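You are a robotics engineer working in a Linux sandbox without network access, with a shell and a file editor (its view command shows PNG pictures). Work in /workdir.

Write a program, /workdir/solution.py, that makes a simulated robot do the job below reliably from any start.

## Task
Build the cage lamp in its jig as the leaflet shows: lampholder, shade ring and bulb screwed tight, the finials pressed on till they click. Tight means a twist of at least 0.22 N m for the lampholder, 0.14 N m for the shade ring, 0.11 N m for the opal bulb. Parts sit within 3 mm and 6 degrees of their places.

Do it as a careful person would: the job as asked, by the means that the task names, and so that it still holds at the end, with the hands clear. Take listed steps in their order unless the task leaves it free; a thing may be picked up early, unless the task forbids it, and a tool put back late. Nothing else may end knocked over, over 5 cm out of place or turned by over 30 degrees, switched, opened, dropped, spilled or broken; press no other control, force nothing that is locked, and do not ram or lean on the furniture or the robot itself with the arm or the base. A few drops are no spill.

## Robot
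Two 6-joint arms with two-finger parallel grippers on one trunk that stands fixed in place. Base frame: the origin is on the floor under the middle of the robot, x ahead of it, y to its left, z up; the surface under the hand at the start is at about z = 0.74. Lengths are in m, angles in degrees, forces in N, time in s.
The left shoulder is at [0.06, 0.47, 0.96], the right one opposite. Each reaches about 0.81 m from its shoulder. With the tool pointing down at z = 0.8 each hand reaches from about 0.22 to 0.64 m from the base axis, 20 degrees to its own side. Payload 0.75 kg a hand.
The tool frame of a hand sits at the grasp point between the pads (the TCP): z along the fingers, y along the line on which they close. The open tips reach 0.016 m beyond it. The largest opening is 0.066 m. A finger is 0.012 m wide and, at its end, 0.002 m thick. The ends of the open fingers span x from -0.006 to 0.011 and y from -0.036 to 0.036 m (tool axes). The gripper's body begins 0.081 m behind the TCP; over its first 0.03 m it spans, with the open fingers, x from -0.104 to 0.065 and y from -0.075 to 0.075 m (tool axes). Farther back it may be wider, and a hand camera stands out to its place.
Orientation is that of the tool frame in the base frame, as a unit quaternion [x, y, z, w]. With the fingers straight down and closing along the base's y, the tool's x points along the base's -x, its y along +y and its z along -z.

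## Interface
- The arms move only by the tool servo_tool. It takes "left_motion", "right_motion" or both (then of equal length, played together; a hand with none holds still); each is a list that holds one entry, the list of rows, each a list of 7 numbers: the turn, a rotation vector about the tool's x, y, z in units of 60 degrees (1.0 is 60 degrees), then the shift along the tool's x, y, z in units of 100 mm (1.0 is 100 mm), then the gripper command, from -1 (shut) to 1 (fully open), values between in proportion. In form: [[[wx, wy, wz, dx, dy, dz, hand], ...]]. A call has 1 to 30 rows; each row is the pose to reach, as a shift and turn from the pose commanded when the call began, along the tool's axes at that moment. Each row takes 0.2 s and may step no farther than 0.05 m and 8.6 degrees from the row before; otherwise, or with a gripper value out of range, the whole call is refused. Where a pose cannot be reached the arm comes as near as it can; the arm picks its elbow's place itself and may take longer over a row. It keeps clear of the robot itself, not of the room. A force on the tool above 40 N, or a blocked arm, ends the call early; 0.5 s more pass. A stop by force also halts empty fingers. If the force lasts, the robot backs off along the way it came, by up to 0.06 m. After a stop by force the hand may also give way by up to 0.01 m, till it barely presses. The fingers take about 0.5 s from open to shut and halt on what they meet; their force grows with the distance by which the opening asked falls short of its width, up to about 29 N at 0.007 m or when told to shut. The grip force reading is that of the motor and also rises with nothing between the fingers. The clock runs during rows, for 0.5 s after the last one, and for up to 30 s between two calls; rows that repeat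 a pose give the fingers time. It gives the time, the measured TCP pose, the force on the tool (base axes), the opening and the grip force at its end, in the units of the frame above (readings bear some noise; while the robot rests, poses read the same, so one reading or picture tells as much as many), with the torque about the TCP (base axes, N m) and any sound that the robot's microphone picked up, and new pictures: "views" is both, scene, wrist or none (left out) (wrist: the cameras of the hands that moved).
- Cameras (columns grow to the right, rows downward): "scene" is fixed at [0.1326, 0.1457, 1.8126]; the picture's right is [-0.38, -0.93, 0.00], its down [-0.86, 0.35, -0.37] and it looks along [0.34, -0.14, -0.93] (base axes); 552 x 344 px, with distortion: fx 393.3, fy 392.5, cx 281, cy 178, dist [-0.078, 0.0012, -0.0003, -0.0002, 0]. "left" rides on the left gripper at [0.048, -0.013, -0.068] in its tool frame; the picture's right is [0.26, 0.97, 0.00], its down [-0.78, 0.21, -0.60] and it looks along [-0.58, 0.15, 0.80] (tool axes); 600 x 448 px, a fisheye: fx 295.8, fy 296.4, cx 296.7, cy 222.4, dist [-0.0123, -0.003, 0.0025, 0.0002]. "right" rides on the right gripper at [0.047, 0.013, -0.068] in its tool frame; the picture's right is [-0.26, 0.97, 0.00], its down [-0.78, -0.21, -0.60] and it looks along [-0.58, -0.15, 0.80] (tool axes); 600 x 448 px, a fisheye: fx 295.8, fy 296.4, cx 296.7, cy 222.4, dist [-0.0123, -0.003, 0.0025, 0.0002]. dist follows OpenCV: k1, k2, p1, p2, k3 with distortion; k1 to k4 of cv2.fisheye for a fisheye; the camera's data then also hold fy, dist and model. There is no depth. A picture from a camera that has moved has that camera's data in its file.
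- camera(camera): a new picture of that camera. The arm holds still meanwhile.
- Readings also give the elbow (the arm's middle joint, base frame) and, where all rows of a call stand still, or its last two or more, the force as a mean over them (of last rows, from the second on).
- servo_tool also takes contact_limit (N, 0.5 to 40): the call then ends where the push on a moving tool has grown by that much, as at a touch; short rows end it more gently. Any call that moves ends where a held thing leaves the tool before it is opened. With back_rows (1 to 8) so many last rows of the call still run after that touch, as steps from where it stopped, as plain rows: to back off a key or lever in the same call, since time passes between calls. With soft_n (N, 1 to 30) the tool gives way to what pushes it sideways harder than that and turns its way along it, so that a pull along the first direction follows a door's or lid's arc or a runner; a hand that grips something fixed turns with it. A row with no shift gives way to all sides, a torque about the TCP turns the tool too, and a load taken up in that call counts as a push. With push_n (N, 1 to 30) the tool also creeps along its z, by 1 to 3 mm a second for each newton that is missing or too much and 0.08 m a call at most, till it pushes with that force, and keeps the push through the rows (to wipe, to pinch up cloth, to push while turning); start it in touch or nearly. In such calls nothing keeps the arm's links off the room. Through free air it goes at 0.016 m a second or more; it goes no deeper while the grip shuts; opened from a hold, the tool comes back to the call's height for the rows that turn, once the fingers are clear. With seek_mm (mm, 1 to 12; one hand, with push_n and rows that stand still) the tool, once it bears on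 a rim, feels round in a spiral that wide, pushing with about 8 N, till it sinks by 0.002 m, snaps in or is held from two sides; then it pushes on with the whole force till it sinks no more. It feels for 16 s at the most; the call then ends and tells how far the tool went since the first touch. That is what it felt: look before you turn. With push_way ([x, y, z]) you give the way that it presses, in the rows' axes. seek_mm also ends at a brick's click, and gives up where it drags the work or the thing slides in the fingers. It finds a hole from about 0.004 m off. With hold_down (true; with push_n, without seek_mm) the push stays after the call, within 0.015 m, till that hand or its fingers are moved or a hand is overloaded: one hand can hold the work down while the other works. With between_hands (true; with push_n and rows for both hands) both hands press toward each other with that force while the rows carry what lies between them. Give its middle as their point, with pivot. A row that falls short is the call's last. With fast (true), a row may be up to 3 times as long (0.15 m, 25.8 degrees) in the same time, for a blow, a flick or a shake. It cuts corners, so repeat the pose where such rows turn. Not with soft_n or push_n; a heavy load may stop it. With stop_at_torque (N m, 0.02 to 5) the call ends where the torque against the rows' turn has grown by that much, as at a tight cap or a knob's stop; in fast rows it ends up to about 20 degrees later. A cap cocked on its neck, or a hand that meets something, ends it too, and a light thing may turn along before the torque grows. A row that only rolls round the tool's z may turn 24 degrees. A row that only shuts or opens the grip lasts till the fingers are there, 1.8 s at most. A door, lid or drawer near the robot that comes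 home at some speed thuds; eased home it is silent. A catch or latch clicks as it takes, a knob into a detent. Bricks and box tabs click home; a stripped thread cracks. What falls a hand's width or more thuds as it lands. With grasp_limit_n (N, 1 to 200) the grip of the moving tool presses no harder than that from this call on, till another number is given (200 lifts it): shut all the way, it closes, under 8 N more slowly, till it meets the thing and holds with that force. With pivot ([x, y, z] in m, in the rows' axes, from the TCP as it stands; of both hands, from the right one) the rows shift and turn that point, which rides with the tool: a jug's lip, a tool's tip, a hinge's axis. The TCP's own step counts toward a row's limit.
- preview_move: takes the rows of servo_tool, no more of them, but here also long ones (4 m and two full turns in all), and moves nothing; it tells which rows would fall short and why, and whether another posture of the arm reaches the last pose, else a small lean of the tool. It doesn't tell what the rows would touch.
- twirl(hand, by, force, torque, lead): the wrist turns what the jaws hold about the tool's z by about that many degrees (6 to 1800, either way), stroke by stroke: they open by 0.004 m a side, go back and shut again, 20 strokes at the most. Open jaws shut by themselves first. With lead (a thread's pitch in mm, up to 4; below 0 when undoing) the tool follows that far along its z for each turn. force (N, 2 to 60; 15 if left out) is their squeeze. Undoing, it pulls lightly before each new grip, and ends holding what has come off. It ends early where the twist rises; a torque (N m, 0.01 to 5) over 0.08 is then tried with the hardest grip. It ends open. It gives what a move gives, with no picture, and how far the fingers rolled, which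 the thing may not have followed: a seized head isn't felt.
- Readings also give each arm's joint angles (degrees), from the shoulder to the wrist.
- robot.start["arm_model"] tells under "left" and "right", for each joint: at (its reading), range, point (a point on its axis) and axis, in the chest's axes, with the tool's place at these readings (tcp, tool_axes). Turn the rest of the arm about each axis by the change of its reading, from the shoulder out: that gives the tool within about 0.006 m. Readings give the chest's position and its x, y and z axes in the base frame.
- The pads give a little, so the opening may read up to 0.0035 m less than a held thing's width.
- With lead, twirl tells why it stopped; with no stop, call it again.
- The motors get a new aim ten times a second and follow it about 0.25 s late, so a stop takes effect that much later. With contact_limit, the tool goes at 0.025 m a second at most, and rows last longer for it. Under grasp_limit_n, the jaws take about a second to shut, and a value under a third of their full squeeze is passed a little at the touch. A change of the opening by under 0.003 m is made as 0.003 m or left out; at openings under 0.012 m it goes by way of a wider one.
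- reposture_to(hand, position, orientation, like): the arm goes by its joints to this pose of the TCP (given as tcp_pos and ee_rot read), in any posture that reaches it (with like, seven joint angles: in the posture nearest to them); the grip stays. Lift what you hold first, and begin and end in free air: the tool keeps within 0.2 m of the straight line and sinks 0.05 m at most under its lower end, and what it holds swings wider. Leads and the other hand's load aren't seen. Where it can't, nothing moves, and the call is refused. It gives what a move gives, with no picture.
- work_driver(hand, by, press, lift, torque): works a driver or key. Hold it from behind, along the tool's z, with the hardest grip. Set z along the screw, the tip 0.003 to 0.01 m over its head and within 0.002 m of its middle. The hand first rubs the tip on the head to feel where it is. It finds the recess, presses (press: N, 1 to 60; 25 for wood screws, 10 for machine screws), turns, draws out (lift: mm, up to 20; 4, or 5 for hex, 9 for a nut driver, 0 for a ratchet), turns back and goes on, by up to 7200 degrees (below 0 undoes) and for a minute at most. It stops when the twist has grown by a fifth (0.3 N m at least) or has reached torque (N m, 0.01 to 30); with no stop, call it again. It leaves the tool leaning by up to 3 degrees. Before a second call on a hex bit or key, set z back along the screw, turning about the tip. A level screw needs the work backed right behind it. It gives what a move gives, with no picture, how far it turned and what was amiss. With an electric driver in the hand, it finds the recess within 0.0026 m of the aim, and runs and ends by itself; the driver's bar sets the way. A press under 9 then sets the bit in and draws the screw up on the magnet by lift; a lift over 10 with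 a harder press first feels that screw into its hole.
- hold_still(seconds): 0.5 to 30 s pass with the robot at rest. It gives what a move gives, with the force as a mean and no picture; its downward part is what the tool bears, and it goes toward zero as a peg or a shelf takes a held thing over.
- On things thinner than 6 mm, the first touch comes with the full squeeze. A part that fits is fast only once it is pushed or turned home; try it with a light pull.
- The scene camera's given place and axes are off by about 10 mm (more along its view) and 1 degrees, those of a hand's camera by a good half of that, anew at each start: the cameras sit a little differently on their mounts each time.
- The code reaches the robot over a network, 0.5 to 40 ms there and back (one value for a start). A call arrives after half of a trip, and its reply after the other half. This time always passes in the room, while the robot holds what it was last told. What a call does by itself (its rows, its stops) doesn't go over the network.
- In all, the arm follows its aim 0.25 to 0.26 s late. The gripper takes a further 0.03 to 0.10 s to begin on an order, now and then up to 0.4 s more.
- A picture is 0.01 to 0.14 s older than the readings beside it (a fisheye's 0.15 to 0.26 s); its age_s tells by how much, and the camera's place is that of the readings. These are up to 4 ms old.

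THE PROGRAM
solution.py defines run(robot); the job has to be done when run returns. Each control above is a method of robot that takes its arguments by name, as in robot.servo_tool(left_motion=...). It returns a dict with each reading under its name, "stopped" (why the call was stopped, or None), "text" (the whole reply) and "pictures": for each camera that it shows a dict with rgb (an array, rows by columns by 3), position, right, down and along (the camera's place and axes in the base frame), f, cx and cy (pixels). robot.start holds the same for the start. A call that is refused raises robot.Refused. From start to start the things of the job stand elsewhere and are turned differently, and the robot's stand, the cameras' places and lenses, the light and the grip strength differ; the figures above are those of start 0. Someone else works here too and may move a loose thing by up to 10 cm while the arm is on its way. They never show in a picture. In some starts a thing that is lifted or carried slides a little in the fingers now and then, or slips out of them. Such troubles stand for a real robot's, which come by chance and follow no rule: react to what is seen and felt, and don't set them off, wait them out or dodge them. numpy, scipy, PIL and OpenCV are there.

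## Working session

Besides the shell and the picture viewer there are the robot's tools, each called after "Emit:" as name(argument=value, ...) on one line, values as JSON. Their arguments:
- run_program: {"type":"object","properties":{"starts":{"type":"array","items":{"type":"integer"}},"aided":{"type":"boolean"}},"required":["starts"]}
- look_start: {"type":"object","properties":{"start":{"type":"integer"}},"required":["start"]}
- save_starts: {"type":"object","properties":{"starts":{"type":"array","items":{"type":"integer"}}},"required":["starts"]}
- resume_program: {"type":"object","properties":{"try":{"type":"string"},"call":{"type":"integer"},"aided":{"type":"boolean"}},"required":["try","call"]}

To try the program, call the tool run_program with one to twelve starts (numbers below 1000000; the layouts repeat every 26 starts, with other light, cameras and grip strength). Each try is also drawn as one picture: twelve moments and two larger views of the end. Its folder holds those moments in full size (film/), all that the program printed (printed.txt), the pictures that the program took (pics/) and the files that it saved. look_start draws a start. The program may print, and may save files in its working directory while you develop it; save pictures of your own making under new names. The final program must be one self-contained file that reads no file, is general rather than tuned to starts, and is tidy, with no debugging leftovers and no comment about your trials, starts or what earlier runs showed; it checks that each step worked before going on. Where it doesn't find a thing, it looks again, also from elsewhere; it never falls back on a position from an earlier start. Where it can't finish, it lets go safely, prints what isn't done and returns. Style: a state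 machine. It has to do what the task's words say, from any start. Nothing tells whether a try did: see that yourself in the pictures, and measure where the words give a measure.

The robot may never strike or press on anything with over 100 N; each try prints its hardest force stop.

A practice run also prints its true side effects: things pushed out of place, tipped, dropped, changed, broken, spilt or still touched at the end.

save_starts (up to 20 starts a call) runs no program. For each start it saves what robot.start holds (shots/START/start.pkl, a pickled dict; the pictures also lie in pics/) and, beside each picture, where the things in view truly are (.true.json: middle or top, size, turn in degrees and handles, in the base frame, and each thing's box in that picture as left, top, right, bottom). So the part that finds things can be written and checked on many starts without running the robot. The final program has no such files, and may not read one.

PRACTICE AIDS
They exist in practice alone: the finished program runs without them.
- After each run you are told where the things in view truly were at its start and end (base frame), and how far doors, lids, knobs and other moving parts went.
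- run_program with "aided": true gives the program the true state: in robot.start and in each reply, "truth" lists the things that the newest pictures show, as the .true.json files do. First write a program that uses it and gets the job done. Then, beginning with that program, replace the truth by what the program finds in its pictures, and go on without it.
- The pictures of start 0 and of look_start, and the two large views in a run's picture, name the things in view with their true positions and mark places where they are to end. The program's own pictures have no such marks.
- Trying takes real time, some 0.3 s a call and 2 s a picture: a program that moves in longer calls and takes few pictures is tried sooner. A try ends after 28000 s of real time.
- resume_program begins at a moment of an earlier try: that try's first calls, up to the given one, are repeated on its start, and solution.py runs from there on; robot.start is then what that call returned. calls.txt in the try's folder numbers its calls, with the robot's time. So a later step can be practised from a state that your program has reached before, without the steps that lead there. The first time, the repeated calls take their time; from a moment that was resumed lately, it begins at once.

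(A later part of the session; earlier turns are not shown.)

Emit:
run_program(starts=[1,5,6,11,12,13,14,15,17,18,20,22])

```text
start 1: the program ran to its end; ended at 96 s after 38 calls; force stops 0; side effects: none; picture: runs/015_start1/film.png
truly, at the start (base frame, m): cord grip middle [0.625, -0.145, 0.793], turned -90.0 degrees; lamp collar middle [0.451, 0.326, 0.748], turned 3.0 degrees; slotted hub middle [0.627, 0.086, 0.76], turned -58.0 degrees; brass sleeve middle [0.423, 0.121, 0.765], turned -134.0 degrees; cage rib middle [0.573, 0.465, 0.847], turned 0.0 degrees; cage rib middle [0.573, 0.415, 0.847], turned 0.0 degrees; cage rib middle [0.573, 0.365, 0.847], turned 0.0 degrees; cage rib middle [0.573, 0.315, 0.847], turned 0.0 degrees; cage rib middle [0.573, 0.265, 0.847], turned 0.0 degrees; cage rib middle [0.573, 0.215, 0.847], turned 0.0 degrees; cage hoop middle [0.445, -0.301, 0.754], turned -85.0 degrees; lampholder middle [0.624, -0.211, 0.792], turned -86.0 degrees; shade ring middle [0.622, -0.282, 0.77], turned -92.0 degrees; opal bulb middle [0.402, -0.081, 0.762], turned 94.0 degrees; brass finial middle [0.441, 0.383, 0.748], turned 29.0 degrees; brass finial middle [0.363, 0.2, 0.748], turned -131.0 degrees
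truly, at the end (base frame, m): cord grip middle [0.625, -0.145, 0.793], turned -90.0 degrees; lamp collar middle [0.451, 0.326, 0.748], turned 3.0 degrees; slotted hub middle [0.333, 0.048, 0.76], turned -29.0 degrees; brass sleeve middle [0.423, 0.121, 0.765], turned -134.0 degrees; cage rib middle [0.573, 0.465, 0.847], turned 0.0 degrees; cage rib middle [0.573, 0.415, 0.847], turned 0.0 degrees; cage rib middle [0.573, 0.365, 0.847], turned 0.0 degrees; cage rib middle [0.573, 0.315, 0.847], turned 0.0 degrees; cage rib middle [0.573, 0.265, 0.847], turned 0.0 degrees; cage rib middle [0.573, 0.215, 0.847], turned 0.0 degrees; cage hoop middle [0.445, -0.301, 0.754], turned -85.0 degrees; lampholder middle [0.624, -0.211, 0.792], turned -86.0 degrees; opal bulb middle [0.402, -0.081, 0.762], turned 94.0 degrees
ended at call 38 time 96 fitted 0

start 5: the program ran to its end; ended at 136 s after 320 calls; force stops 0; side effects: cl tip5 is still touched; picture: runs/015_start5/film.png
truly, at the start (base frame, m): cord grip middle [0.525, -0.195, 0.793], turned -90.0 degrees; lamp collar middle [0.323, 0.252, 0.748], turned -50.0 degrees; slotted hub middle [0.292, -0.02, 0.76], turned 136.0 degrees; brass sleeve middle [0.234, -0.231, 0.765], turned 96.0 degrees; cage rib middle [0.473, 0.415, 0.847], turned 0.0 degrees; cage rib middle [0.473, 0.365, 0.847], turned 0.0 degrees; cage rib middle [0.473, 0.315, 0.847], turned 0.0 degrees; cage rib middle [0.473, 0.265, 0.847], turned 0.0 degrees; cage rib middle [0.473, 0.215, 0.847], turned 0.0 degrees; cage rib middle [0.473, 0.165, 0.847], turned 0.0 degrees; cage hoop middle [0.375, -0.384, 0.754], turned -92.0 degrees; lampholder middle [0.52, -0.242, 0.792], turned -89.0 degrees; shade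 ring middle [0.525, -0.325, 0.77], turned -90.0 degrees; opal bulb middle [0.347, -0.212, 0.762], turned 121.0 degrees; brass finial middle [0.629, 0.436, 0.748], turned -180.0 degrees; brass finial middle [0.512, -0.042, 0.748], turned -92.0 degrees
truly, at the end (base frame, m): cord grip middle [0.525, -0.195, 0.793], turned -90.0 degrees; lamp collar middle [0.323, 0.252, 0.748], turned -50.0 degrees; slotted hub middle [0.292, -0.02, 0.76], turned 136.0 degrees; brass sleeve middle [0.234, -0.231, 0.765], turned 96.0 degrees; cage rib middle [0.473, 0.415, 0.847], turned 0.0 degrees; cage rib middle [0.473, 0.365, 0.847], turned 0.0 degrees; cage rib middle [0.473, 0.315, 0.847], turned 0.0 degrees; cage rib middle [0.473, 0.265, 0.847], turned 0.0 degrees; cage rib middle [0.473, 0.215, 0.847], turned 0.0 degrees; cage rib middle [0.473, 0.165, 0.847], turned 0.0 degrees; cage hoop middle [0.375, -0.384, 0.754], turned -92.0 degrees; lampholder middle [0.52, -0.242, 0.792], turned -89.0 degrees; shade ring middle [0.525, -0.325, 0.77], turned -90.0 degrees; opal bulb middle [0.347, -0.212, 0.762], turned 121.0 degrees; brass finial middle [0.512, -0.042, 0.748], turned -92.0 degrees; brass finial middle [0.251, 0.316, 0.748], turned -106.0 degrees
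bring: the right arm fell short of a pose
bring: the right arm fell short of a pose
bring: the right arm fell short of a pose
bring: the right arm fell short of a pose
bring: the right arm fell short of a pose
bring: the right arm fell short of a pose
bring: the right arm fell short of a pose
bring: the right arm fell short of a pose
Not fitted: 1 x cord grip, 1 x collar, 1 x hub, 1 x lampholder, 1 x sleeve, 1 x shade ring, 1 x bulb, 6 x rib, 1 x hoop, 6 x finial
ended at call 60 time 136 fitted 0

start 6: the program ran to its end; ended at 122 s after 47 calls; force stops 0; side effects: none; picture: runs/015_start6/film.png
truly, at the start (base frame, m): cord grip middle [0.575, -0.345, 0.793], turned -90.0 degrees; lamp collar middle [0.398, 0.053, 0.748], turned -169.0 degrees; slotted hub middle [0.67, -0.049, 0.76], turned 100.0 degrees; brass sleeve middle [0.369, -0.355, 0.765], turned 20.0 degrees; cage rib middle [0.523, 0.265, 0.847], turned 0.0 degrees; cage rib middle [0.523, 0.215, 0.847], turned 0.0 degrees; cage rib middle [0.523, 0.165, 0.847], turned 0.0 degrees; cage rib middle [0.523, 0.115, 0.847], turned 0.0 degrees; cage rib middle [0.523, 0.065, 0.847], turned 0.0 degrees; cage rib middle [0.523, 0.015, 0.847], turned 0.0 degrees; cage hoop middle [0.428, -0.501, 0.754], turned -89.0 degrees; lampholder middle [0.569, -0.398, 0.792], turned -97.0 degrees; shade ring middle [0.575, -0.475, 0.77], turned -90.0 degrees; opal bulb middle [0.544, -0.264, 0.762], turned 157.0 degrees; brass finial middle [0.53, -0.058, 0.748], turned -125.0 degrees; brass finial middle [0.275, -0.13, 0.748], turned -150.0 degrees
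truly, at the end (base frame, m): cord grip middle [0.575, -0.345, 0.793], turned -90.0 degrees; lamp collar middle [0.398, 0.053, 0.748], turned -169.0 degrees; slotted hub middle [0.67, -0.049, 0.76], turned 100.0 degrees; brass sleeve middle [0.369, -0.355, 0.765], turned 20.0 degrees; cage rib middle [0.523, 0.265, 0.847], turned 0.0 degrees; cage rib middle [0.523, 0.215, 0.847], turned 0.0 degrees; cage rib middle [0.523, 0.165, 0.847], turned 0.0 degrees; cage rib middle [0.523, 0.115, 0.847], turned 0.0 degrees; cage rib middle [0.523, 0.065, 0.847], turned 0.0 degrees; cage rib middle [0.523, 0.015, 0.847], turned 0.0 degrees; cage hoop middle [0.428, -0.501, 0.754], turned -89.0 degrees; lampholder middle [0.569, -0.398, 0.792], turned -97.0 degrees; shade ring middle [0.575, -0.475, 0.77], turned -90.0 degrees; opal bulb middle [0.544, -0.264, 0.762], turned 157.0 degrees; brass finial middle [0.281, -0.007, 0.748], turned -33.0 degrees; brass finial middle [0.275, -0.13, 0.748], turned -150.0 degrees
ended at call 47 time 122 fitted 0

start 11: the program ran to its end; ended at 138 s after 67 calls; force stops 0; side effects: cl tip2 is still touched; picture: runs/015_start11/film.png
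truly, at the start (base frame, m): cord grip middle [0.525, -0.295, 0.793], turned -90.0 degrees; lamp collar middle [0.248, -0.233, 0.748], turned -122.0 degrees; slotted hub middle [0.426, -0.279, 0.76], turned -95.0 degrees; brass sleeve middle [0.526, -0.178, 0.765], turned -97.0 degrees; cage rib middle [0.473, 0.315, 0.847], turned 0.0 degrees; cage rib middle [0.473, 0.265, 0.847], turned 0.0 degrees; cage rib middle [0.473, 0.215, 0.847], turned 0.0 degrees; cage rib middle [0.473, 0.165, 0.847], turned 0.0 degrees; cage rib middle [0.473, 0.115, 0.847], turned 0.0 degrees; cage rib middle [0.473, 0.065, 0.847], turned 0.0 degrees; cage hoop middle [0.338, -0.448, 0.754], turned -95.0 degrees; lampholder middle [0.536, -0.345, 0.792], turned -90.0 degrees; shade ring middle [0.525, -0.425, 0.77], turned -90.0 degrees; opal bulb middle [0.51, -0.563, 0.762], turned 127.0 degrees; brass finial middle [0.544, 0.345, 0.748], turned -121.0 degrees; brass finial middle [0.342, -0.015, 0.748], turned 174.0 degrees
truly, at the end (base frame, m): cord grip middle [0.525, -0.295, 0.793], turned -90.0 degrees; lamp collar middle [0.248, -0.233, 0.748], turned -122.0 degrees; slotted hub middle [0.426, -0.279, 0.76], turned -95.0 degrees; brass sleeve middle [0.526, -0.178, 0.765], turned -97.0 degrees; cage rib middle [0.473, 0.315, 0.847], turned 0.0 degrees; cage rib middle [0.473, 0.265, 0.847], turned 0.0 degrees; cage rib middle [0.473, 0.215, 0.847], turned 0.0 degrees; cage rib middle [0.473, 0.165, 0.847], turned 0.0 degrees; cage rib middle [0.473, 0.115, 0.847], turned 0.0 degrees; cage rib middle [0.473, 0.065, 0.847], turned 0.0 degrees; cage hoop middle [0.338, -0.448, 0.754], turned -95.0 degrees; lampholder middle [0.536, -0.345, 0.792], turned -90.0 degrees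; shade ring middle [0.525, -0.425, 0.77], turned -90.0 degrees; opal bulb middle [0.51, -0.563, 0.762], turned 127.0 degrees; brass finial middle [0.544, 0.345, 0.748], turned -121.0 degrees; brass finial middle [0.342, -0.015, 0.748], turned 174.0 degrees
set_down: the right arm fell short of a pose
set_down: the right arm fell short of a pose
set_down: the right arm fell short of a pose
set_down: the right arm fell short of a pose
set_down: the right arm fell short of a pose
set_down: the right arm fell short of a pose
set_down: the right arm fell short of a pose
set_down: the right arm fell short of a pose
Not fitted: 1 x cord grip, 1 x collar, 1 x hub, 1 x lampholder, 1 x sleeve, 1 x shade ring, 1 x bulb, 6 x rib, 1 x hoop, 6 x finial
ended at call 67 time 138 fitted 0

start 12: the program ran to its end; ended at 122 s after 59 calls; force stops 0; side effects: cl collar is still touched; picture: runs/015_start12/film.png
truly, at the start (base frame, m): cord grip middle [0.525, -0.245, 0.793], turned -90.0 degrees; lamp collar middle [0.535, 0.0, 0.748], turned 152.0 degrees; slotted hub middle [0.322, -0.18, 0.76], turned -172.0 degrees; brass sleeve middle [0.211, -0.26, 0.765], turned 45.0 degrees; cage rib middle [0.473, 0.365, 0.847], turned 0.0 degrees; cage rib middle [0.473, 0.315, 0.847], turned 0.0 degrees; cage rib middle [0.473, 0.265, 0.847], turned 0.0 degrees; cage rib middle [0.473, 0.215, 0.847], turned 0.0 degrees; cage rib middle [0.473, 0.165, 0.847], turned 0.0 degrees; cage rib middle [0.473, 0.115, 0.847], turned 0.0 degrees; cage hoop middle [0.355, -0.4, 0.754], turned -90.0 degrees; lampholder middle [0.525, -0.296, 0.792], turned -109.0 degrees; shade ring middle [0.525, -0.375, 0.77], turned -90.0 degrees; opal bulb middle [0.56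, -0.109, 0.762], turned 14.0 degrees; brass finial middle [0.272, 0.276, 0.748], turned 142.0 degrees; brass finial middle [0.556, 0.144, 0.748], turned -172.0 degrees
truly, at the end (base frame, m): cord grip middle [0.525, -0.245, 0.793], turned -90.0 degrees; lamp collar middle [0.264, -0.422, 1.056], turned 128.0 degrees; slotted hub middle [0.322, -0.18, 0.76], turned -172.0 degrees; brass sleeve middle [0.211, -0.26, 0.765], turned 45.0 degrees; cage rib middle [0.473, 0.365, 0.847], turned 0.0 degrees; cage rib middle [0.473, 0.315, 0.847], turned 0.0 degrees; cage rib middle [0.473, 0.265, 0.847], turned 0.0 degrees; cage rib middle [0.473, 0.215, 0.847], turned 0.0 degrees; cage rib middle [0.473, 0.165, 0.847], turned 0.0 degrees; cage rib middle [0.473, 0.115, 0.847], turned 0.0 degrees; cage hoop middle [0.355, -0.4, 0.754], turned -90.0 degrees; lampholder middle [0.525, -0.296, 0.792], turned -109.0 degrees; shade ring middle [0.525, -0.375, 0.77], turned -90.0 degrees; opal bulb middle [0.56, -0.109, 0.762], turned 14.0 degrees; brass finial middle [0.272, 0.276, 0.748], turned 142.0 degrees; brass finial middle [0.556, 0.144, 0.748], turned -172.0 degrees
set_down: the right arm fell short of a pose
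bring: the right arm fell short of a pose
bring: the right arm fell short of a pose
bring: the right arm fell short of a pose
bring: the right arm fell short of a pose
bring: the right arm fell short of a pose
bring: the right arm fell short of a pose
bring: the right arm fell short of a pose
Not fitted: 1 x cord grip, 1 x collar, 1 x hub, 1 x lampholder, 1 x sleeve, 1 x shade ring, 1 x bulb, 6 x rib, 1 x hoop, 6 x finial
ended at call 59 time 122 fitted 0

start 13: the program ran to its end; ended at 115 s after 44 calls; force stops 0; side effects: none; picture: runs/015_start13/film.png
truly, at the start (base frame, m): cord grip middle [0.575, -0.295, 0.793], turned -90.0 degrees; lamp collar middle [0.317, -0.161, 0.748], turned 147.0 degrees; slotted hub middle [0.348, -0.006, 0.76], turned -140.0 degrees; brass sleeve middle [0.451, -0.194, 0.765], turned -35.0 degrees; cage rib middle [0.523, 0.315, 0.847], turned 0.0 degrees; cage rib middle [0.523, 0.265, 0.847], turned 0.0 degrees; cage rib middle [0.523, 0.215, 0.847], turned 0.0 degrees; cage rib middle [0.523, 0.165, 0.847], turned 0.0 degrees; cage rib middle [0.523, 0.115, 0.847], turned 0.0 degrees; cage rib middle [0.523, 0.065, 0.847], turned 0.0 degrees; cage hoop middle [0.407, -0.417, 0.754], turned -96.0 degrees; lampholder middle [0.582, -0.354, 0.792], turned -93.0 degrees; shade ring middle [0.575, -0.425, 0.77], turned -90.0 degrees; opal bulb middle [0.573, -0.188, 0.762], turned 86.0 degrees; brass finial middle [0.496, -0.015, 0.748], turned 31.0 degrees; brass finial middle [0.41, 0.158, 0.748], turned -112.0 degrees
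truly, at the end (base frame, m): cord grip middle [0.575, -0.295, 0.793], turned -90.0 degrees; lamp collar middle [0.317, -0.161, 0.748], turned 147.0 degrees; slotted hub middle [0.348, -0.006, 0.76], turned -140.0 degrees; brass sleeve middle [0.451, -0.194, 0.765], turned -35.0 degrees; cage rib middle [0.523, 0.315, 0.847], turned 0.0 degrees; cage rib middle [0.523, 0.265, 0.847], turned 0.0 degrees; cage rib middle [0.523, 0.215, 0.847], turned 0.0 degrees; cage rib middle [0.523, 0.165, 0.847], turned 0.0 degrees; cage rib middle [0.523, 0.115, 0.847], turned 0.0 degrees; cage rib middle [0.523, 0.065, 0.847], turned 0.0 degrees; cage hoop middle [0.407, -0.417, 0.754], turned -96.0 degrees; lampholder middle [0.582, -0.354, 0.792], turned -93.0 degrees; shade ring middle [0.575, -0.425, 0.77], turned -90.0 degrees; opal bulb middle [0.573, -0.188, 0.762], turned 86.0 degrees; brass finial middle [0.282, 0.062, 0.748], turned 61.0 degrees; brass finial middle [0.41, 0.158, 0.748], turned -112.0 degrees
fetch: the finial is not where it was
ended at call 44 time 115 fitted 0

start 14: the program ran to its end; ended at 56 s after 26 calls; force stops 0; side effects: none; picture: runs/015_start14/film.png
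truly, at the start (base frame, m): cord grip middle [0.575, -0.195, 0.793], turned -90.0 degrees; lamp collar middle [0.301, -0.078, 0.748], turned -172.0 degrees; slotted hub middle [0.419, -0.158, 0.76], turned 145.0 degrees; brass sleeve middle [0.288, -0.159, 0.765], turned -65.0 degrees; cage rib middle [0.523, 0.415, 0.847], turned 0.0 degrees; cage rib middle [0.523, 0.365, 0.847], turned 0.0 degrees; cage rib middle [0.523, 0.315, 0.847], turned 0.0 degrees; cage rib middle [0.523, 0.265, 0.847], turned 0.0 degrees; cage rib middle [0.523, 0.215, 0.847], turned 0.0 degrees; cage rib middle [0.523, 0.165, 0.847], turned 0.0 degrees; cage hoop middle [0.394, -0.35, 0.754], turned -91.0 degrees; lampholder middle [0.586, -0.251, 0.792], turned -89.0 degrees; shade ring middle [0.575, -0.325, 0.77], turned -90.0 degrees; opal bulb middle [0.574, -0.473, 0.762], turned -22.0 degrees; brass finial middle [0.399, 0.238, 0.748], turned -12.0 degrees; brass finial middle [0.369, 0.326, 0.748], turned 150.0 degrees
truly, at the end (base frame, m): cord grip middle [0.575, -0.195, 0.793], turned -90.0 degrees; lamp collar middle [0.301, -0.078, 0.748], turned -172.0 degrees; slotted hub middle [0.419, -0.158, 0.76], turned 145.0 degrees; brass sleeve middle [0.288, -0.159, 0.765], turned -65.0 degrees; cage rib middle [0.523, 0.415, 0.847], turned 0.0 degrees; cage rib middle [0.523, 0.365, 0.847], turned 0.0 degrees; cage rib middle [0.523, 0.315, 0.847], turned 0.0 degrees; cage rib middle [0.523, 0.265, 0.847], turned 0.0 degrees; cage rib middle [0.523, 0.215, 0.847], turned 0.0 degrees; cage rib middle [0.523, 0.165, 0.847], turned 0.0 degrees; cage hoop middle [0.394, -0.35, 0.754], turned -91.0 degrees; lampholder middle [0.586, -0.251, 0.792], turned -89.0 degrees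; shade ring middle [0.575, -0.325, 0.77], turned -90.0 degrees; opal bulb middle [0.574, -0.473, 0.762], turned -22.0 degrees; brass finial middle [0.415, 0.082, 0.748], turned -11.0 degrees; brass finial middle [0.631, 0.089, 0.748], turned -130.0 degrees
ended at call 26 time 56 fitted 0

start 15: the program ran to its end; ended at 61 s after 27 calls; force stops 0; side effects: none; picture: runs/015_start15/film.png
truly, at the start (base frame, m): cord grip middle [0.625, -0.345, 0.793], turned -90.0 degrees; lamp collar middle [0.345, 0.032, 0.748], turned -175.0 degrees; slotted hub middle [0.492, -0.312, 0.76], turned 93.0 degrees; brass sleeve middle [0.434, -0.145, 0.765], turned -27.0 degrees; cage rib middle [0.573, 0.265, 0.847], turned 0.0 degrees; cage rib middle [0.573, 0.215, 0.847], turned 0.0 degrees; cage rib middle [0.573, 0.165, 0.847], turned 0.0 degrees; cage rib middle [0.573, 0.115, 0.847], turned 0.0 degrees; cage rib middle [0.573, 0.065, 0.847], turned 0.0 degrees; cage rib middle [0.573, 0.015, 0.847], turned 0.0 degrees; cage hoop middle [0.455, -0.5, 0.754], turned -90.0 degrees; lampholder middle [0.624, -0.399, 0.792], turned -88.0 degrees; shade ring middle [0.627, -0.482, 0.77], turned -88.0 degrees; opal bulb middle [0.516, -0.663, 0.762], turned -2.0 degrees; brass finial middle [0.474, 0.04, 0.748], turned 10.0 degrees; brass finial middle [0.756, 0.276, 0.748], turned 71.0 degrees
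truly, at the end (base frame, m): cord grip middle [0.625, -0.345, 0.793], turned -90.0 degrees; lamp collar middle [0.345, 0.032, 0.748], turned -175.0 degrees; slotted hub middle [0.492, -0.312, 0.76], turned 93.0 degrees; brass sleeve middle [0.434, -0.145, 0.765], turned -27.0 degrees; cage rib middle [0.573, 0.265, 0.847], turned 0.0 degrees; cage rib middle [0.573, 0.215, 0.847], turned 0.0 degrees; cage rib middle [0.573, 0.165, 0.847], turned 0.0 degrees; cage rib middle [0.573, 0.115, 0.847], turned 0.0 degrees; cage rib middle [0.573, 0.065, 0.847], turned 0.0 degrees; cage rib middle [0.573, 0.015, 0.847], turned 0.0 degrees; cage hoop middle [0.455, -0.5, 0.754], turned -90.0 degrees; lampholder middle [0.624, -0.399, 0.792], turned -88.0 degrees; shade ring middle [0.627, -0.482, 0.77], turned -88.0 degrees; opal bulb middle [0.516, -0.663, 0.762], turned -2.0 degrees; brass finial middle [0.474, 0.04, 0.748], turned 10.0 degrees; brass finial middle [0.756, 0.276, 0.748], turned 71.0 degrees
ended at call 27 time 62 fitted 0

start 17: the program ran to its end; ended at 57 s after 26 calls; force stops 0; side effects: none; picture: runs/015_start17/film.png
truly, at the start (base frame, m): cord grip middle [0.575, -0.145, 0.793], turned -90.0 degrees; lamp collar middle [0.388, 0.022, 0.748], turned -163.0 degrees; slotted hub middle [0.488, -0.096, 0.76], turned -87.0 degrees; brass sleeve middle [0.295, -0.141, 0.765], turned -110.0 degrees; cage rib middle [0.523, 0.465, 0.847], turned 0.0 degrees; cage rib middle [0.523, 0.415, 0.847], turned 0.0 degrees; cage rib middle [0.523, 0.365, 0.847], turned 0.0 degrees; cage rib middle [0.523, 0.315, 0.847], turned 0.0 degrees; cage rib middle [0.523, 0.265, 0.847], turned 0.0 degrees; cage rib middle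 [0.523, 0.215, 0.847], turned 0.0 degrees; cage hoop middle [0.401, -0.332, 0.754], turned -92.0 degrees; lampholder middle [0.573, -0.198, 0.792], turned -91.0 degrees; shade ring middle [0.575, -0.275, 0.77], turned -90.0 degrees; opal bulb middle [0.627, -0.431, 0.762], turned 48.0 degrees; brass finial middle [0.337, 0.344, 0.748], turned 9.0 degrees; brass finial middle [0.338, 0.183, 0.748], turned 178.0 degrees
truly, at the end (base frame, m): cord grip middle [0.575, -0.145, 0.793], turned -90.0 degrees; lamp collar middle [0.388, 0.022, 0.748], turned -163.0 degrees; slotted hub middle [0.488, -0.096, 0.76], turned -87.0 degrees; brass sleeve middle [0.295, -0.141, 0.765], turned -110.0 degrees; cage rib middle [0.523, 0.465, 0.847], turned 0.0 degrees; cage rib middle [0.523, 0.415, 0.847], turned 0.0 degrees; cage rib middle [0.523, 0.365, 0.847], turned 0.0 degrees; cage rib middle [0.523, 0.315, 0.847], turned 0.0 degrees; cage rib middle [0.523, 0.265, 0.847], turned 0.0 degrees; cage rib middle [0.523, 0.215, 0.847], turned 0.0 degrees; cage hoop middle [0.401, -0.332, 0.754], turned -92.0 degrees; lampholder middle [0.573, -0.198, 0.792], turned -91.0 degrees; shade ring middle [0.575, -0.275, 0.77], turned -90.0 degrees; opal bulb middle [0.627, -0.431, 0.762], turned 48.0 degrees; brass finial middle [0.337, 0.344, 0.748], turned 9.0 degrees; brass finial middle [0.338, 0.183, 0.748], turned 178.0 degrees
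ended at call 26 time 57 fitted 0

start 18: the program ran to its end; ended at 125 s after 59 calls; force stops 0; side effects: cl tip5 is still touched; picture: runs/015_start18/film.png
truly, at the start (base frame, m): cord grip middle [0.525, -0.145, 0.793], turned -90.0 degrees; lamp collar middle [0.556, 0.06, 0.748], turned -179.0 degrees; slotted hub middle [0.411, -0.081, 0.76], turned 30.0 degrees; brass sleeve middle [0.296, 0.052, 0.765], turned -20.0 degrees; cage rib middle [0.473, 0.465, 0.847], turned 0.0 degrees; cage rib middle [0.473, 0.415, 0.847], turned 0.0 degrees; cage rib middle [0.473, 0.365, 0.847], turned 0.0 degrees; cage rib middle [0.473, 0.315, 0.847], turned 0.0 degrees; cage rib middle [0.473, 0.265, 0.847], turned 0.0 degrees; cage rib middle [0.473, 0.215, 0.847], turned 0.0 degrees; cage hoop middle [0.345, -0.339, 0.754], turned -91.0 degrees; lampholder middle [0.527, -0.199, 0.792], turned -87.0 degrees; shade ring middle [0.525, -0.275, 0.77], turned -90.0 degrees; opal bulb middle [0.592, -0.394, 0.762], turned -1.0 degrees; brass finial middle [0.273, 0.335, 0.748], turned -151.0 degrees; brass finial middle [0.354, 0.322, 0.748], turned -105.0 degrees
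truly, at the end (base frame, m): cord grip middle [0.525, -0.145, 0.793], turned -90.0 degrees; lamp collar middle [0.556, 0.06, 0.748], turned -179.0 degrees; slotted hub middle [0.411, -0.081, 0.76], turned 30.0 degrees; brass sleeve middle [0.296, 0.052, 0.765], turned -20.0 degrees; cage rib middle [0.473, 0.465, 0.847], turned 0.0 degrees; cage rib middle [0.473, 0.415, 0.847], turned 0.0 degrees; cage rib middle [0.473, 0.365, 0.847], turned 0.0 degrees; cage rib middle [0.473, 0.315, 0.847], turned 0.0 degrees; cage rib middle [0.473, 0.265, 0.847], turned 0.0 degrees; cage rib middle [0.473, 0.215, 0.847], turned 0.0 degrees; cage hoop middle [0.345, -0.339, 0.754], turned -91.0 degrees; lampholder middle [0.527, -0.199, 0.792], turned -87.0 degrees; shade ring middle [0.525, -0.275, 0.77], turned -90.0 degrees; opal bulb middle [0.592, -0.394, 0.762], turned -1.0 degrees; brass finial middle [0.273, 0.335, 0.748], turned -151.0 degrees; brass finial middle [0.354, 0.322, 0.748], turned -105.0 degrees
bring: the right arm fell short of a pose
bring: the right arm fell short of a pose
bring: the right arm fell short of a pose
bring: the right arm fell short of a pose
bring: the right arm fell short of a pose
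bring: the right arm fell short of a pose
bring: the right arm fell short of a pose
bring: the right arm fell short of a pose
Not fitted: 1 x cord grip, 1 x collar, 1 x hub, 1 x lampholder, 1 x sleeve, 1 x shade ring, 1 x bulb, 6 x rib, 1 x hoop, 6 x finial
ended at call 58 time 125 fitted 0

start 20: the program ran to its end; ended at 127 s after 65 calls; force stops 0; side effects: cl tip1 is still touched; picture: runs/015_start20/film.png
truly, at the start (base frame, m): cord grip middle [0.525, -0.245, 0.793], turned -90.0 degrees; lamp collar middle [0.526, -0.029, 0.748], turned 88.0 degrees; slotted hub middle [0.288, 0.023, 0.76], turned 173.0 degrees; brass sleeve middle [0.219, -0.198, 0.765], turned 9.0 degrees; cage rib middle [0.473, 0.365, 0.847], turned 0.0 degrees; cage rib middle [0.473, 0.315, 0.847], turned 0.0 degrees; cage rib middle [0.473, 0.265, 0.847], turned 0.0 degrees; cage rib middle [0.473, 0.215, 0.847], turned 0.0 degrees; cage rib middle [0.473, 0.165, 0.847], turned 0.0 degrees; cage rib middle [0.473, 0.115, 0.847], turned 0.0 degrees; cage hoop middle [0.316, -0.367, 0.751], turned -90.0 degrees; lampholder middle [0.525, -0.31, 0.792], turned -90.0 degrees; shade ring middle [0.525, -0.375, 0.77], turned -90.0 degrees; opal bulb middle [0.488, -0.508, 0.762], turned 117.0 degrees; brass finial middle [0.313, 0.126, 0.748], turned 137.0 degrees; brass finial middle [0.414, 0.019, 0.748], turned -59.0 degrees
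truly, at the end (base frame, m): cord grip middle [0.525, -0.245, 0.793], turned -90.0 degrees; lamp collar middle [0.526, -0.029, 0.748], turned 88.0 degrees; slotted hub middle [0.288, 0.023, 0.76], turned 173.0 degrees; brass sleeve middle [0.219, -0.198, 0.765], turned 9.0 degrees; cage rib middle [0.473, 0.365, 0.847], turned 0.0 degrees; cage rib middle [0.473, 0.315, 0.847], turned 0.0 degrees; cage rib middle [0.473, 0.265, 0.847], turned 0.0 degrees; cage rib middle [0.473, 0.215, 0.847], turned 0.0 degrees; cage rib middle [0.473, 0.165, 0.847], turned 0.0 degrees; cage rib middle [0.473, 0.115, 0.847], turned 0.0 degrees; cage hoop middle [0.316, -0.367, 0.751], turned -90.0 degrees; lampholder middle [0.525, -0.31, 0.792], turned -90.0 degrees; shade ring middle [0.525, -0.375, 0.77], turned -90.0 degrees; opal bulb middle [0.488, -0.508, 0.762], turned 117.0 degrees; brass finial middle [0.313, 0.126, 0.748], turned 137.0 degrees; brass finial middle [0.268, 0.421, 1.061], turned 13.0 degrees
set_down: the left arm fell short of a pose
set_down: the left arm fell short of a pose
set_down: the left arm fell short of a pose
set_down: the left arm fell short of a pose
set_down: the left arm fell short of a pose
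set_down: the left arm fell short of a pose
set_down: the left arm fell short of a pose
set_down: the left arm fell short of a pose
Not fitted: 1 x cord grip, 1 x collar, 1 x hub, 1 x lampholder, 1 x sleeve, 1 x shade ring, 1 x bulb, 6 x rib, 1 x hoop, 6 x finial
ended at call 65 time 127 fitted 0

start 22: the program ran to its end; ended at 101 s after 38 calls; force stops 0; side effects: none; picture: runs/015_start22/film.png
truly, at the start (base frame, m): cord grip middle [0.575, -0.295, 0.793], turned -90.0 degrees; lamp collar middle [0.595, -0.122, 0.748], turned 104.0 degrees; slotted hub middle [0.409, -0.214, 0.76], turned 7.0 degrees; brass sleeve middle [0.297, -0.171, 0.765], turned 126.0 degrees; cage rib middle [0.523, 0.315, 0.847], turned 0.0 degrees; cage rib middle [0.523, 0.265, 0.847], turned 0.0 degrees; cage rib middle [0.523, 0.215, 0.847], turned 0.0 degrees; cage rib middle [0.523, 0.165, 0.847], turned 0.0 degrees; cage rib middle [0.523, 0.115, 0.847], turned 0.0 degrees; cage rib middle [0.523, 0.065, 0.847], turned 0.0 degrees; cage hoop middle [0.376, -0.417, 0.751], turned -84.0 degrees; lampholder middle [0.567, -0.341, 0.792], turned -89.0 degrees; shade ring middle [0.575, -0.425, 0.77], turned -90.0 degrees; opal bulb middle [0.579, -0.598, 0.762], turned -35.0 degrees; brass finial middle [0.367, 0.041, 0.748], turned 89.0 degrees; brass finial middle [0.298, -0.076, 0.748], turned 166.0 degrees
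truly, at the end (base frame, m): cord grip middle [0.575, -0.295, 0.793], turned -90.0 degrees; lamp collar middle [0.595, -0.122, 0.748], turned 104.0 degrees; slotted hub middle [0.409, -0.214, 0.76], turned 7.0 degrees; brass sleeve middle [0.297, -0.171, 0.765], turned 126.0 degrees; cage rib middle [0.523, 0.315, 0.847], turned 0.0 degrees; cage rib middle [0.523, 0.265, 0.847], turned 0.0 degrees; cage rib middle [0.523, 0.215, 0.847], turned 0.0 degrees; cage rib middle [0.523, 0.165, 0.847], turned 0.0 degrees; cage rib middle [0.523, 0.115, 0.847], turned 0.0 degrees; cage rib middle [0.523, 0.065, 0.847], turned 0.0 degrees; cage hoop middle [0.376, -0.417, 0.751], turned -84.0 degrees; lampholder middle [0.567, -0.341, 0.792], turned -89.0 degrees; shade ring middle [0.575, -0.425, 0.77], turned -90.0 degrees; opal bulb middle [0.579, -0.598, 0.762], turned -35.0 degrees; brass finial middle [0.367, 0.041, 0.748], turned 89.0 degrees; brass finial middle [0.298, -0.076, 0.748], turned 166.0 degrees
ended at call 38 time 101 fitted 0
```

```bash
cd /workdir && for n in 5 11 12 20; do echo == $n; grep -v camera runs/015_start$n/log.txt | sed -n '/TIDY/,$p' | head -24 | cut -c1-420; done
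```

```text
== 5
TIDY  (call 25, 54s, cpu 13) wall 03:05:26
  PLAN finial right cost 4.8 lean 48>48
FETCH finial (call 25, 54s, cpu 16) wall 03:07:44
  27 77.3s servo r25  hold[2.7 1.5 -50.1][-0.3 0.2 -0.4] w33.0 F[0 -1 -1] T[-0.09 0.01 0.11]  
  FIT 0028_2_finial 1 finial 0.80/79 d[-1.2 0.0 0.0][0.0 0.0 0.0] drift [-0.3 0.0 0.7]
GRASP finial (call 27, 77s, cpu 16) wall 03:07:53
  29 81.5s servo r18  hold[3.0 0.3 1.5][-0.2 0.3 -0.1] w33.0 F[-1 -2 -2] T[-0.01 -0.12 -0.08]  
  30 82.8s servo r4  hold[-0.7 -1.0 -1.0][0.2 -0.1 -0.2] w33.0 F[0 0 -1] T[0.05 -0.06 -0.12]  
  31 83.9s servo r1 grasp_limit_n=200  hold[-0.8 0.3 -1.4][-0.2 -0.0 -0.3] w13.9 F[2 2 -0] T[-0.11 0.10 0.20]  
  32 86.0s servo r8  seat[359.6 -65.9 36.6][-0.1 -0.2 60.8] w13.9 F[1 2 -1] T[-0.10 0.04 0.10]  
BRING finial (call 32, 86s, cpu 16) wall 03:08:04
  33 96.6s servo l21   w66.0 F[-3 0 -0] T[0.00 0.01 0.02]  
  34 101.5s servo r21  seat[123.3 0.5 145.3][-9.3 23.9 31.0] w13.9 F[0 1 3] T[-0.10 0.20 -0.03]  
  35 104.1s servo r20  seat[41.9 -0.3 46.8][-7.6 10.8 5.9] w13.9 F[0 0 4] T[0.13 0.27 0.05]  right hand out of reach, approached as far as the arm can: row 10 (row 10: the arm would meet the robot's body; short by 0.012 m and 3.0 degrees) 
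  36 104.8s repos r  seat[41.7 -0.8 46.7][-7.7 10.9 5.8] w13.9 F[-1 -6 -1] T[0.12 -0.02 0.13]  
  SETBACK the right arm fell short of a pose
RECOVER finial (call 36, 105s, cpu 22) wall 03:08:43
  37 106.1s servo r4  seat[40.8 -0.0 47.5][-7.2 11.3 5.7] w13.9 F[2 7 -2] T[0.06 0.09 -0.04]  
BRING finial (call 37, 106s, cpu 22) wall 03:08:46
  38 106.9s servo r9  seat[38.8 1.0 47.6][-6.6 10.6 5.1] w13.9 F[0 2 4] T[0.10 0.30 0.03]  right hand out of reach, approached as far as the arm can: row 1 (row 1: the arm would meet the robot's body; short by 0.004 m and 0.0 degrees) 
  39 107.6s repos r  seat[38.7 1.0 47.5][-6.7 10.8 4.9] w13.9 F[1 4 -0] T[-0.04 0.16 0.02]  
  SETBACK the right arm fell short of a pose
RECOVER finial (call 39, 108s, cpu 22) wall 03:08:49
  40 108.9s servo r4  seat[37.6 0.9 49.0][-6.6 11.0 5.0] w13.9 F[0 8 -2] T[-0.18 -0.03 -0.09]  
== 11
TIDY  (call 26, 61s, cpu 12) wall 03:06:53
  PLAN finial right cost 1.0 lean 0>0
FETCH finial (call 26, 61s, cpu 14) wall 03:06:55
  28 76.6s servo r16  hold[126.7 44.5 -218.8][-0.6 -0.4 27.9] w33.0 F[-10 -5 -3] T[-0.13 0.22 -0.02]  
  29 80.2s servo r15  hold[0.6 -0.1 -47.6][0.0 0.2 -0.0] w33.0 F[1 1 -1] T[0.07 -0.22 0.04]  
  FIT 0030_2_finial 1 finial 0.43/75 d[-1.3 -0.1 0.0][0.0 0.0 0.0] drift [-0.3 -0.0 0.3]
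GRASP finial (call 29, 80s, cpu 14) wall 03:07:14
  31 82.2s servo r7  hold[-0.8 0.1 -1.0][-0.1 0.0 0.2] w33.0 F[-12 -9 -0] T[0.23 -0.14 -0.03]  
  32 83.1s servo r1 grasp_limit_n=200  hold[-0.8 -0.9 -1.3][0.2 -0.1 0.3] w13.9 F[14 11 2] T[-0.10 0.22 -0.02]  
  33 84.9s servo r6  seat[299.6 -126.5 36.2][0.1 -0.4 14.7] w13.9 F[6 5 -1] T[-0.08 -0.11 0.05]  
BRING finial (call 33, 85s, cpu 14) wall 03:07:22
  34 90.6s servo r25  seat[-1.2 -0.8 10.0][-0.4 0.2 -0.3] w13.9 F[-0 -1 -3] T[0.24 0.03 -0.07]  
SET_DOWN finial (call 34, 91s, cpu 15) wall 03:07:32
  35 91.8s servo r6  seat[-0.1 -2.3 0.7][-0.5 0.1 -0.1] w13.9 F[0 1 2] T[-0.24 0.07 -0.03]  right hand out of reach, approached as far as the arm can: row 3 (row 3: the arm would meet the robot's body; short by 0.007 m and 0.0 degrees) 
  36 92.5s repos r  seat[0.5 -2.5 0.7][-0.6 0.0 -0.2] w13.9 F[3 4 -4] T[0.03 -0.05 0.01]  
  SETBACK the right arm fell short of a pose
RECOVER finial (call 36, 92s, cpu 15) wall 03:07:36
  37 93.9s servo r4  seat[-0.2 -2.5 2.4][-0.6 0.1 -0.2] w13.9 F[1 4 -1] T[-0.26 0.07 -0.02]  
BRING finial (call 37, 94s, cpu 15) wall 03:07:39
  38 95.2s servo r4  seat[-1.0 2.0 14.5][0.4 -0.1 0.4] w13.9 F[3 6 -0] T[-0.24 0.01 0.05]  
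SET_DOWN finial (call 38, 95s, cpu 15) wall 03:07:41
  39 96.5s servo r7  seat[-0.7 -0.1 2.4][0.1 -0.2 0.0] w13.9 F[0 0 2] T[-0.20 0.13 -0.04]  right hand out of reach, approached as far as the arm can: row 4 (row 4: the arm would meet the robot's body; short by 0.005 m and 0.0 degrees) 
  40 97.3s repos r  seat[-0.3 -0.3 2.4][0.0 -0.2 0.0] w13.9 F[1 2 -1] T[0.10 0.05 -0.05]  
  SETBACK the right arm fell short of a pose
== 12
TIDY  (call 25, 55s, cpu 10) wall 03:06:49
  PLAN collar right cost 0.9 lean 23>23
FETCH collar (call 25, 55s, cpu 12) wall 03:06:51
  27 70.4s servo r21  hold[0.9 2.2 -49.2][-0.0 0.2 -0.4] w65.9 F[3 2 -3] T[0.08 -0.21 0.04]  
  FIT 0028_2_collar 1 collar 0.90/132 d[-0.7 0.0 0.0][0.0 0.0 0.0] drift [-0.2 0.0 -0.2]
GRASP collar (call 27, 70s, cpu 12) wall 03:07:06
  29 73.8s servo r14  hold[-0.0 0.0 -1.5][0.0 0.2 0.1] w65.9 F[-10 -9 0] T[0.17 -0.05 -0.05]  
  30 75.2s servo r1 grasp_limit_n=200  hold[-0.2 0.3 -1.6][-0.1 0.2 0.1] w51.7 F[-5 -4 -0] T[0.04 0.07 -0.02]  
  31 76.9s servo r6  seat[283.1 -71.0 32.8][-0.0 0.0 -0.1] w51.7 F[8 7 -3] T[-0.12 0.15 0.00]  
BRING collar (call 31, 77s, cpu 12) wall 03:07:14
  32 85.6s servo l21   w65.9 F[-2 0 -1] T[0.13 -0.04 0.03]  
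  33 91.2s servo r23  seat[3.3 -0.2 15.6][0.2 -0.1 -0.4] w51.7 F[-0 -3 -1] T[0.02 0.01 0.03]  
SET_DOWN collar (call 33, 91s, cpu 16) wall 03:07:40
  34 91.9s servo r7  seat[3.3 0.1 15.7][0.2 -0.1 -0.4] w51.7 F[1 -1 1] T[-0.20 0.13 -0.08]  right hand out of reach, approached as far as the arm can: row 1 (row 1: the arm would meet the robot's body; short by 0.011 m and 1.0 degrees) 
  35 92.7s repos r  seat[3.3 -0.1 15.7][0.1 -0.2 -0.5] w51.7 F[-2 -6 0] T[0.16 0.01 0.09]  
  SETBACK the right arm fell short of a pose
RECOVER collar (call 35, 93s, cpu 16) wall 03:07:44
  36 94.0s servo r4  seat[3.5 -0.2 16.0][0.1 -0.2 -0.5] w51.7 F[1 5 -2] T[-0.17 0.10 -0.08]  
BRING collar (call 36, 94s, cpu 16) wall 03:07:45
  37 94.7s servo r4  seat[3.0 0.1 15.9][0.1 -0.1 -0.2] w51.7 F[-1 0 2] T[-0.17 -0.05 0.02]  right hand out of reach, approached as far as the arm can: row 1 (row 1: the arm would meet the robot's body; short by 0.012 m and 1.0 degrees) 
  38 95.4s repos r  seat[2.8 0.1 15.8][0.1 -0.1 -0.2] w51.7 F[-1 -4 -1] T[0.16 -0.03 0.11]  
  SETBACK the right arm fell short of a pose
RECOVER collar (call 38, 95s, cpu 16) wall 03:07:48
  39 96.8s servo r4  seat[3.3 0.7 16.7][0.4 -0.2 -0.4] w51.7 F[2 7 -2] T[-0.19 0.10 -0.08]  
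== 20
TIDY  (call 25, 56s, cpu 13) wall 03:05:26
  PLAN finial left cost 0.8 lean 12>12
FETCH finial (call 25, 56s, cpu 15) wall 03:05:30
  27 72.2s servo l13  hold[1.8 -0.1 -49.1][0.1 0.3 0.2] w33.1 F[-1 1 -2] T[-0.03 0.08 0.05]  
  FIT 0028_2_finial 1 finial 0.47/96 d[0.0 -0.2 0.0][0.0 0.0 0.0] drift [0.0 -0.1 0.2]
GRASP finial (call 27, 72s, cpu 15) wall 03:05:48
  29 74.6s servo l9  hold[0.4 -0.5 1.7][0.1 0.2 0.0] w33.1 F[5 -7 -3] T[0.15 0.07 -0.06]  
  30 75.5s servo l1 grasp_limit_n=200  hold[-0.1 0.5 1.6][-0.2 -0.0 0.1] w14.1 F[4 -3 -0] T[-0.21 -0.14 0.07]  
  31 77.5s servo l7  seat[186.3 109.0 36.3][-0.2 -0.5 -15.4] w14.1 F[9 -10 -1] T[0.20 0.09 -0.05]  
BRING finial (call 31, 78s, cpu 15) wall 03:05:55
  32 81.3s servo l16  seat[-1.5 0.6 10.8][0.2 0.0 -0.2] w14.1 F[0 -1 -2] T[0.05 -0.06 -0.03]  
SET_DOWN finial (call 32, 81s, cpu 15) wall 03:06:02
  33 82.4s servo l6  seat[-0.7 -2.8 5.1][-0.3 -0.1 -0.2] w14.1 F[-2 7 5] T[0.16 0.17 -0.18]  left hand out of reach, approached as far as the arm can: row 3 (row 3: the arm would meet the robot's body; short by 0.004 m and 0.0 degrees) 
  34 83.1s repos l  seat[-0.9 -3.0 5.2][-0.5 0.0 -0.1] w14.1 F[-0 -2 -1] T[0.04 0.04 -0.02]  
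  SETBACK the left arm fell short of a pose
RECOVER finial (call 34, 83s, cpu 15) wall 03:06:05
  35 84.5s servo l4  seat[-0.0 -4.3 12.0][-0.9 -0.1 -0.2] w14.1 F[0 -0 0] T[0.03 -0.03 -0.04]  
BRING finial (call 35, 84s, cpu 15) wall 03:06:08
  36 85.8s servo l4  seat[0.4 0.1 14.8][-0.0 -0.2 0.1] w14.1 F[-2 7 0] T[-0.24 -0.16 -0.01]  
SET_DOWN finial (call 36, 86s, cpu 15) wall 03:06:11
  37 87.1s servo l7  seat[0.1 -0.9 4.5][-0.2 -0.1 -0.5] w14.1 F[-4 14 7] T[0.03 0.32 -0.20]  left hand out of reach, approached as far as the arm can: row 4 (row 4: the arm would meet the robot's body; short by 0.005 m and 0.0 degrees) 
  38 87.8s repos l  seat[-0.1 -1.2 4.7][-0.2 0.0 -0.5] w14.1 F[1 -1 -1] T[0.02 0.09 -0.10]  
  SETBACK the left arm fell short of a pose
RECOVER finial (call 38, 88s, cpu 15) wall 03:06:14
```

```bash
cd /workdir && cat dev.py && python - <<'P'
import pickle,collections,re
o=pickle.load(open('probe.pkl','rb'))
print(len(o))
for x in o[:6]: print(x[0],x[1][:3,3],x[3][:700]);print()
P
```

```text
import glob,pickle,time,sys,os
for f in sorted(glob.glob('/workdir/src/[a-y]_*.py')): exec(compile(open(f).read(),f,'exec'))
np.set_printoptions(linewidth=220,suppress=True,precision=2)
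def old_views(run,links,tags=None):
    L=[o for o in pickle.load(open(run+'/log.pkl','rb')) if o['pictures'] and 'time_s' in o and (tags is None or o['tag'] in tags)]
    for s,l in links.items():
        if l.mount is None:
            m=[inverse(told_pose(o,s))@told_camera(o['pictures'][s]) for o in L if o['side']==s]
            l.mount=pose(np.mean([a[:3,3] for a in m],0),Rotation.from_matrix([a[:3,:3] for a in m]).mean().as_matrix())
    V=[]
    for o in L:
        v=View(links[o['side']],o['pictures'][o['side']],o[o['side']+'_width']); v.o=o; V.append(v)
    return V
def show_err(l):
    e=l.errors; print(l.side,'off',np.degrees(e[:6]),'tilt',np.degrees(e[6:8]),'shift',e[8:11]*1e3,'cam',np.degrees(e[11:14]),e[14:]*1e3)
def plane(v,o,u,w,half,size=500,gamma=0.7,tick=0.01,hw=None):
    """picture of plane through o; u right, w up"""
    hw=hw or half; n=int(size*hw/half)
    a=(np.arange(n)+0.5)/n*2*hw-hw; b=(np.arange(size)+0.5)/size*2*half-half
    P=np.array(o)+a[None,:,None]*np.array(u)-b[:,None,None]*np.array(w)
    px=v.project(P).astype(np.float32); im=cv2.remap(v.rgb,px,None,cv2.INTER_CUBIC)
    im=np.ascontiguousarray((255*(np.clip(im,0,255)/255)**gamma).astype(np.uint8)[...,::-1]); ov=im.copy()
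    for k in range(-int(max(half,hw)/tick),int(max(half,hw)/tick)+1):
        x=int((k*tick+hw)/(2*hw)*n); y=int((half-k*tick)/(2*half)*size); c=(0,0,255) if k==0 else (255,100,0)
        cv2.line(ov,(x,0),(x,size),c); cv2.line(ov,(0,y),(n,y),c)
        if k%(1 if half/tick<7 else 2)==0:
            cv2.putText(im,'%g'%round(k*tick*1e3),(x+2,12),0,0.4,(0,120,0)); cv2.putText(im,'%g'%round(k*tick*1e3),(2,y-2),0,0.4,(0,120,0))
    return cv2.addWeighted(im,0.7,ov,0.3,0)
def grid(ims,cols,out='/workdir/v/a.png'):
    h=max(i.shape[0] for i in ims); w=max(i.shape[1] for i in ims)
    ims=[np.pad(i,((0,h-i.shape[0]),(0,w-i.shape[1]),(0,0))) for i in ims]
    while len(ims)%cols: ims.append(ims[0]*0)
    cv2.imwrite(out,np.vstack([np.hstack(ims[i:i+cols]) for i in range(0,len(ims),cols)]))
def boxc(lo,hi): return np.array([[x,y,z] for x in (lo[0],hi[0]) for y in (lo[1],hi[1]) for z in (lo[2],hi[2])])
def cal0():
    links,nud=pickle.load(open('/workdir/cal0.pkl','rb')); V=old_views('/workdir/runs/003_start0',links,['look'])
    for v,n in zip(V,nud): v.nudge=n; v.locate()
    return links,V
def top(v,c,half,**k): return plane(v,c,[0,-1,0],[1,0,0],half,**k)
def side(v,c,half,**k):
    d=unit((np.array(c)-v.eye)*[1,1,0]); return plane(v,c,np.cross(d,UP),UP,half,**k)
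class T0:
    def __init__(s,shape,place): s.shape,s.place=shape,place
NONE=np.zeros((0,4))
def overlay(v,things,half=None,size=600,centre=None,gamma=0.7,spheres=NONE,draw=True,robot=False):
    c=v.project(apply(things[0].place,things[0].shape.middle) if centre is None else np.array(centre))
    if half is None: half=1.15*things[0].shape.radius*v.focal[0]/norm(v.eye-apply(things[0].place,things[0].shape.middle))+6
    k=size/2/half; M=np.array([[-k,0,size/2+k*c[0]],[0,-k,size/2+k*c[1]]])
    im=cv2.warpAffine(v.rgb,M,(size,size),flags=cv2.INTER_CUBIC)
    im=np.ascontiguousarray((255*(np.clip(im,0,255)/255)**gamma).astype(np.uint8)[...,::-1])
    if draw:
      for t in things:
        tr=Trace(v,t,t.place,spheres(t) if callable(spheres) else spheres,4,600); a=tr.agreement(np.zeros(len(tr.points)),1.2).max(1,initial=0)/np.where(tr.outline,1,.5)
        for p,o,g in zip(tr.pixels@M[:,:2].T+M[:,2],tr.outline,a):
            cv2.circle(im,(int(p[0]*8),int(p[1]*8)),10,((0,255,0) if g>0.4 else (0,0,255)) if o else (255,200,0),-1,cv2.LINE_AA,3)
    if robot:
        for s in v.robot:
            d=norm(s[:3]-v.eye)
            if d<s[3]*1.2 or (s[:3]-v.eye)@v.camera[:3,2]<0.2*d: continue
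            p=M@np.r_[v.project(s[:3]),1]; cv2.circle(im,(int(p[0]),int(p[1])),int(k*v.focal[0]*np.arcsin(s[3]/d)),(255,0,255),1,cv2.LINE_AA)
    return im
import json
class Fake:
    pass
def survey(run,cal=True):
    if isinstance(run,int): run=sorted(glob.glob('/workdir/runs/*_start%d/log.pkl'%run),key=lambda f:'007' not in f and '008' not in f)[0][:-8]
    L=pickle.load(open(run+'/log.pkl','rb')); c=Fake(); c.arms=[Arm(c,k) for k in SIDES]; V=[]
    for a in c.arms:
        m=[inverse(told_pose(o,a.side))@told_camera(o['pictures'][a.side]) for o in L if o['side']==a.side]
        a.linkage.mount=pose(np.mean([x[:3,3] for x in m],0),Rotation.from_matrix([x[:3,:3] for x in m]).mean().as_matrix())
    done=cal and os.path.exists(run+'/cal.pkl')
    if done:
        err,nud=pickle.load(open(run+'/cal.pkl','rb'))
        for a,e in zip(c.arms,err): a.linkage.errors=e
    for o in L:
        for a in c.arms: a.read(o)
        a=c.arms[o['side']=='right']; V.append(View(a,o['pictures'][a.side]))
    if done:
        for v,n in zip(V,nud): v.nudge=n; v.locate()
    elif cal:
        for cell,reach in ((0.002,20),(0.0015,6),(0.00125,3)): n=calibrate(V,cell,reach)
        print(run,n)
        pickle.dump(([a.linkage.errors for a in c.arms],[v.nudge for v in V]),open(run+'/cal.pkl','wb'))
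    return c,V
def truth(n):
    T={}
    for f in glob.glob('/workdir/shots/%d/pics/*.true.json'%(n%26)):
        d=json.load(open(f))
        for t in (d if isinstance(d,list) else d['things']): T[(t['name'],tuple(t['centre']))]=t
    return list(T.values())
def bgr(v,gamma=0.8): return np.ascontiguousarray((255*(np.clip(v.rgb,0,255)/255)**gamma).astype(np.uint8)[::-1,::-1,::-1])
RUNS=[0,2,3,4,7,8,9,10,16,19,21,23]
260
left [0.4        0.11848084 1.        ] every row is in reach

right [ 0.4        -0.20663512  0.8       ] right hand would fall short: row 14, 15, 16, 17, 18, 19, 20, 21, 22, 23, 24, 25 (row 14: the arm would meet the robot's body; short by 0.01 m and 0.0 degrees; no clear posture reaches the last pose from here)

left [0.4        0.09715002 1.        ] every row is in reach

right [ 0.4        -0.29754825  1.        ] every row is in reach

left [0.4        0.24496778 0.9       ] every row is in reach

right [ 0.4        -0.20094029  1.1       ] every row is in reach
```

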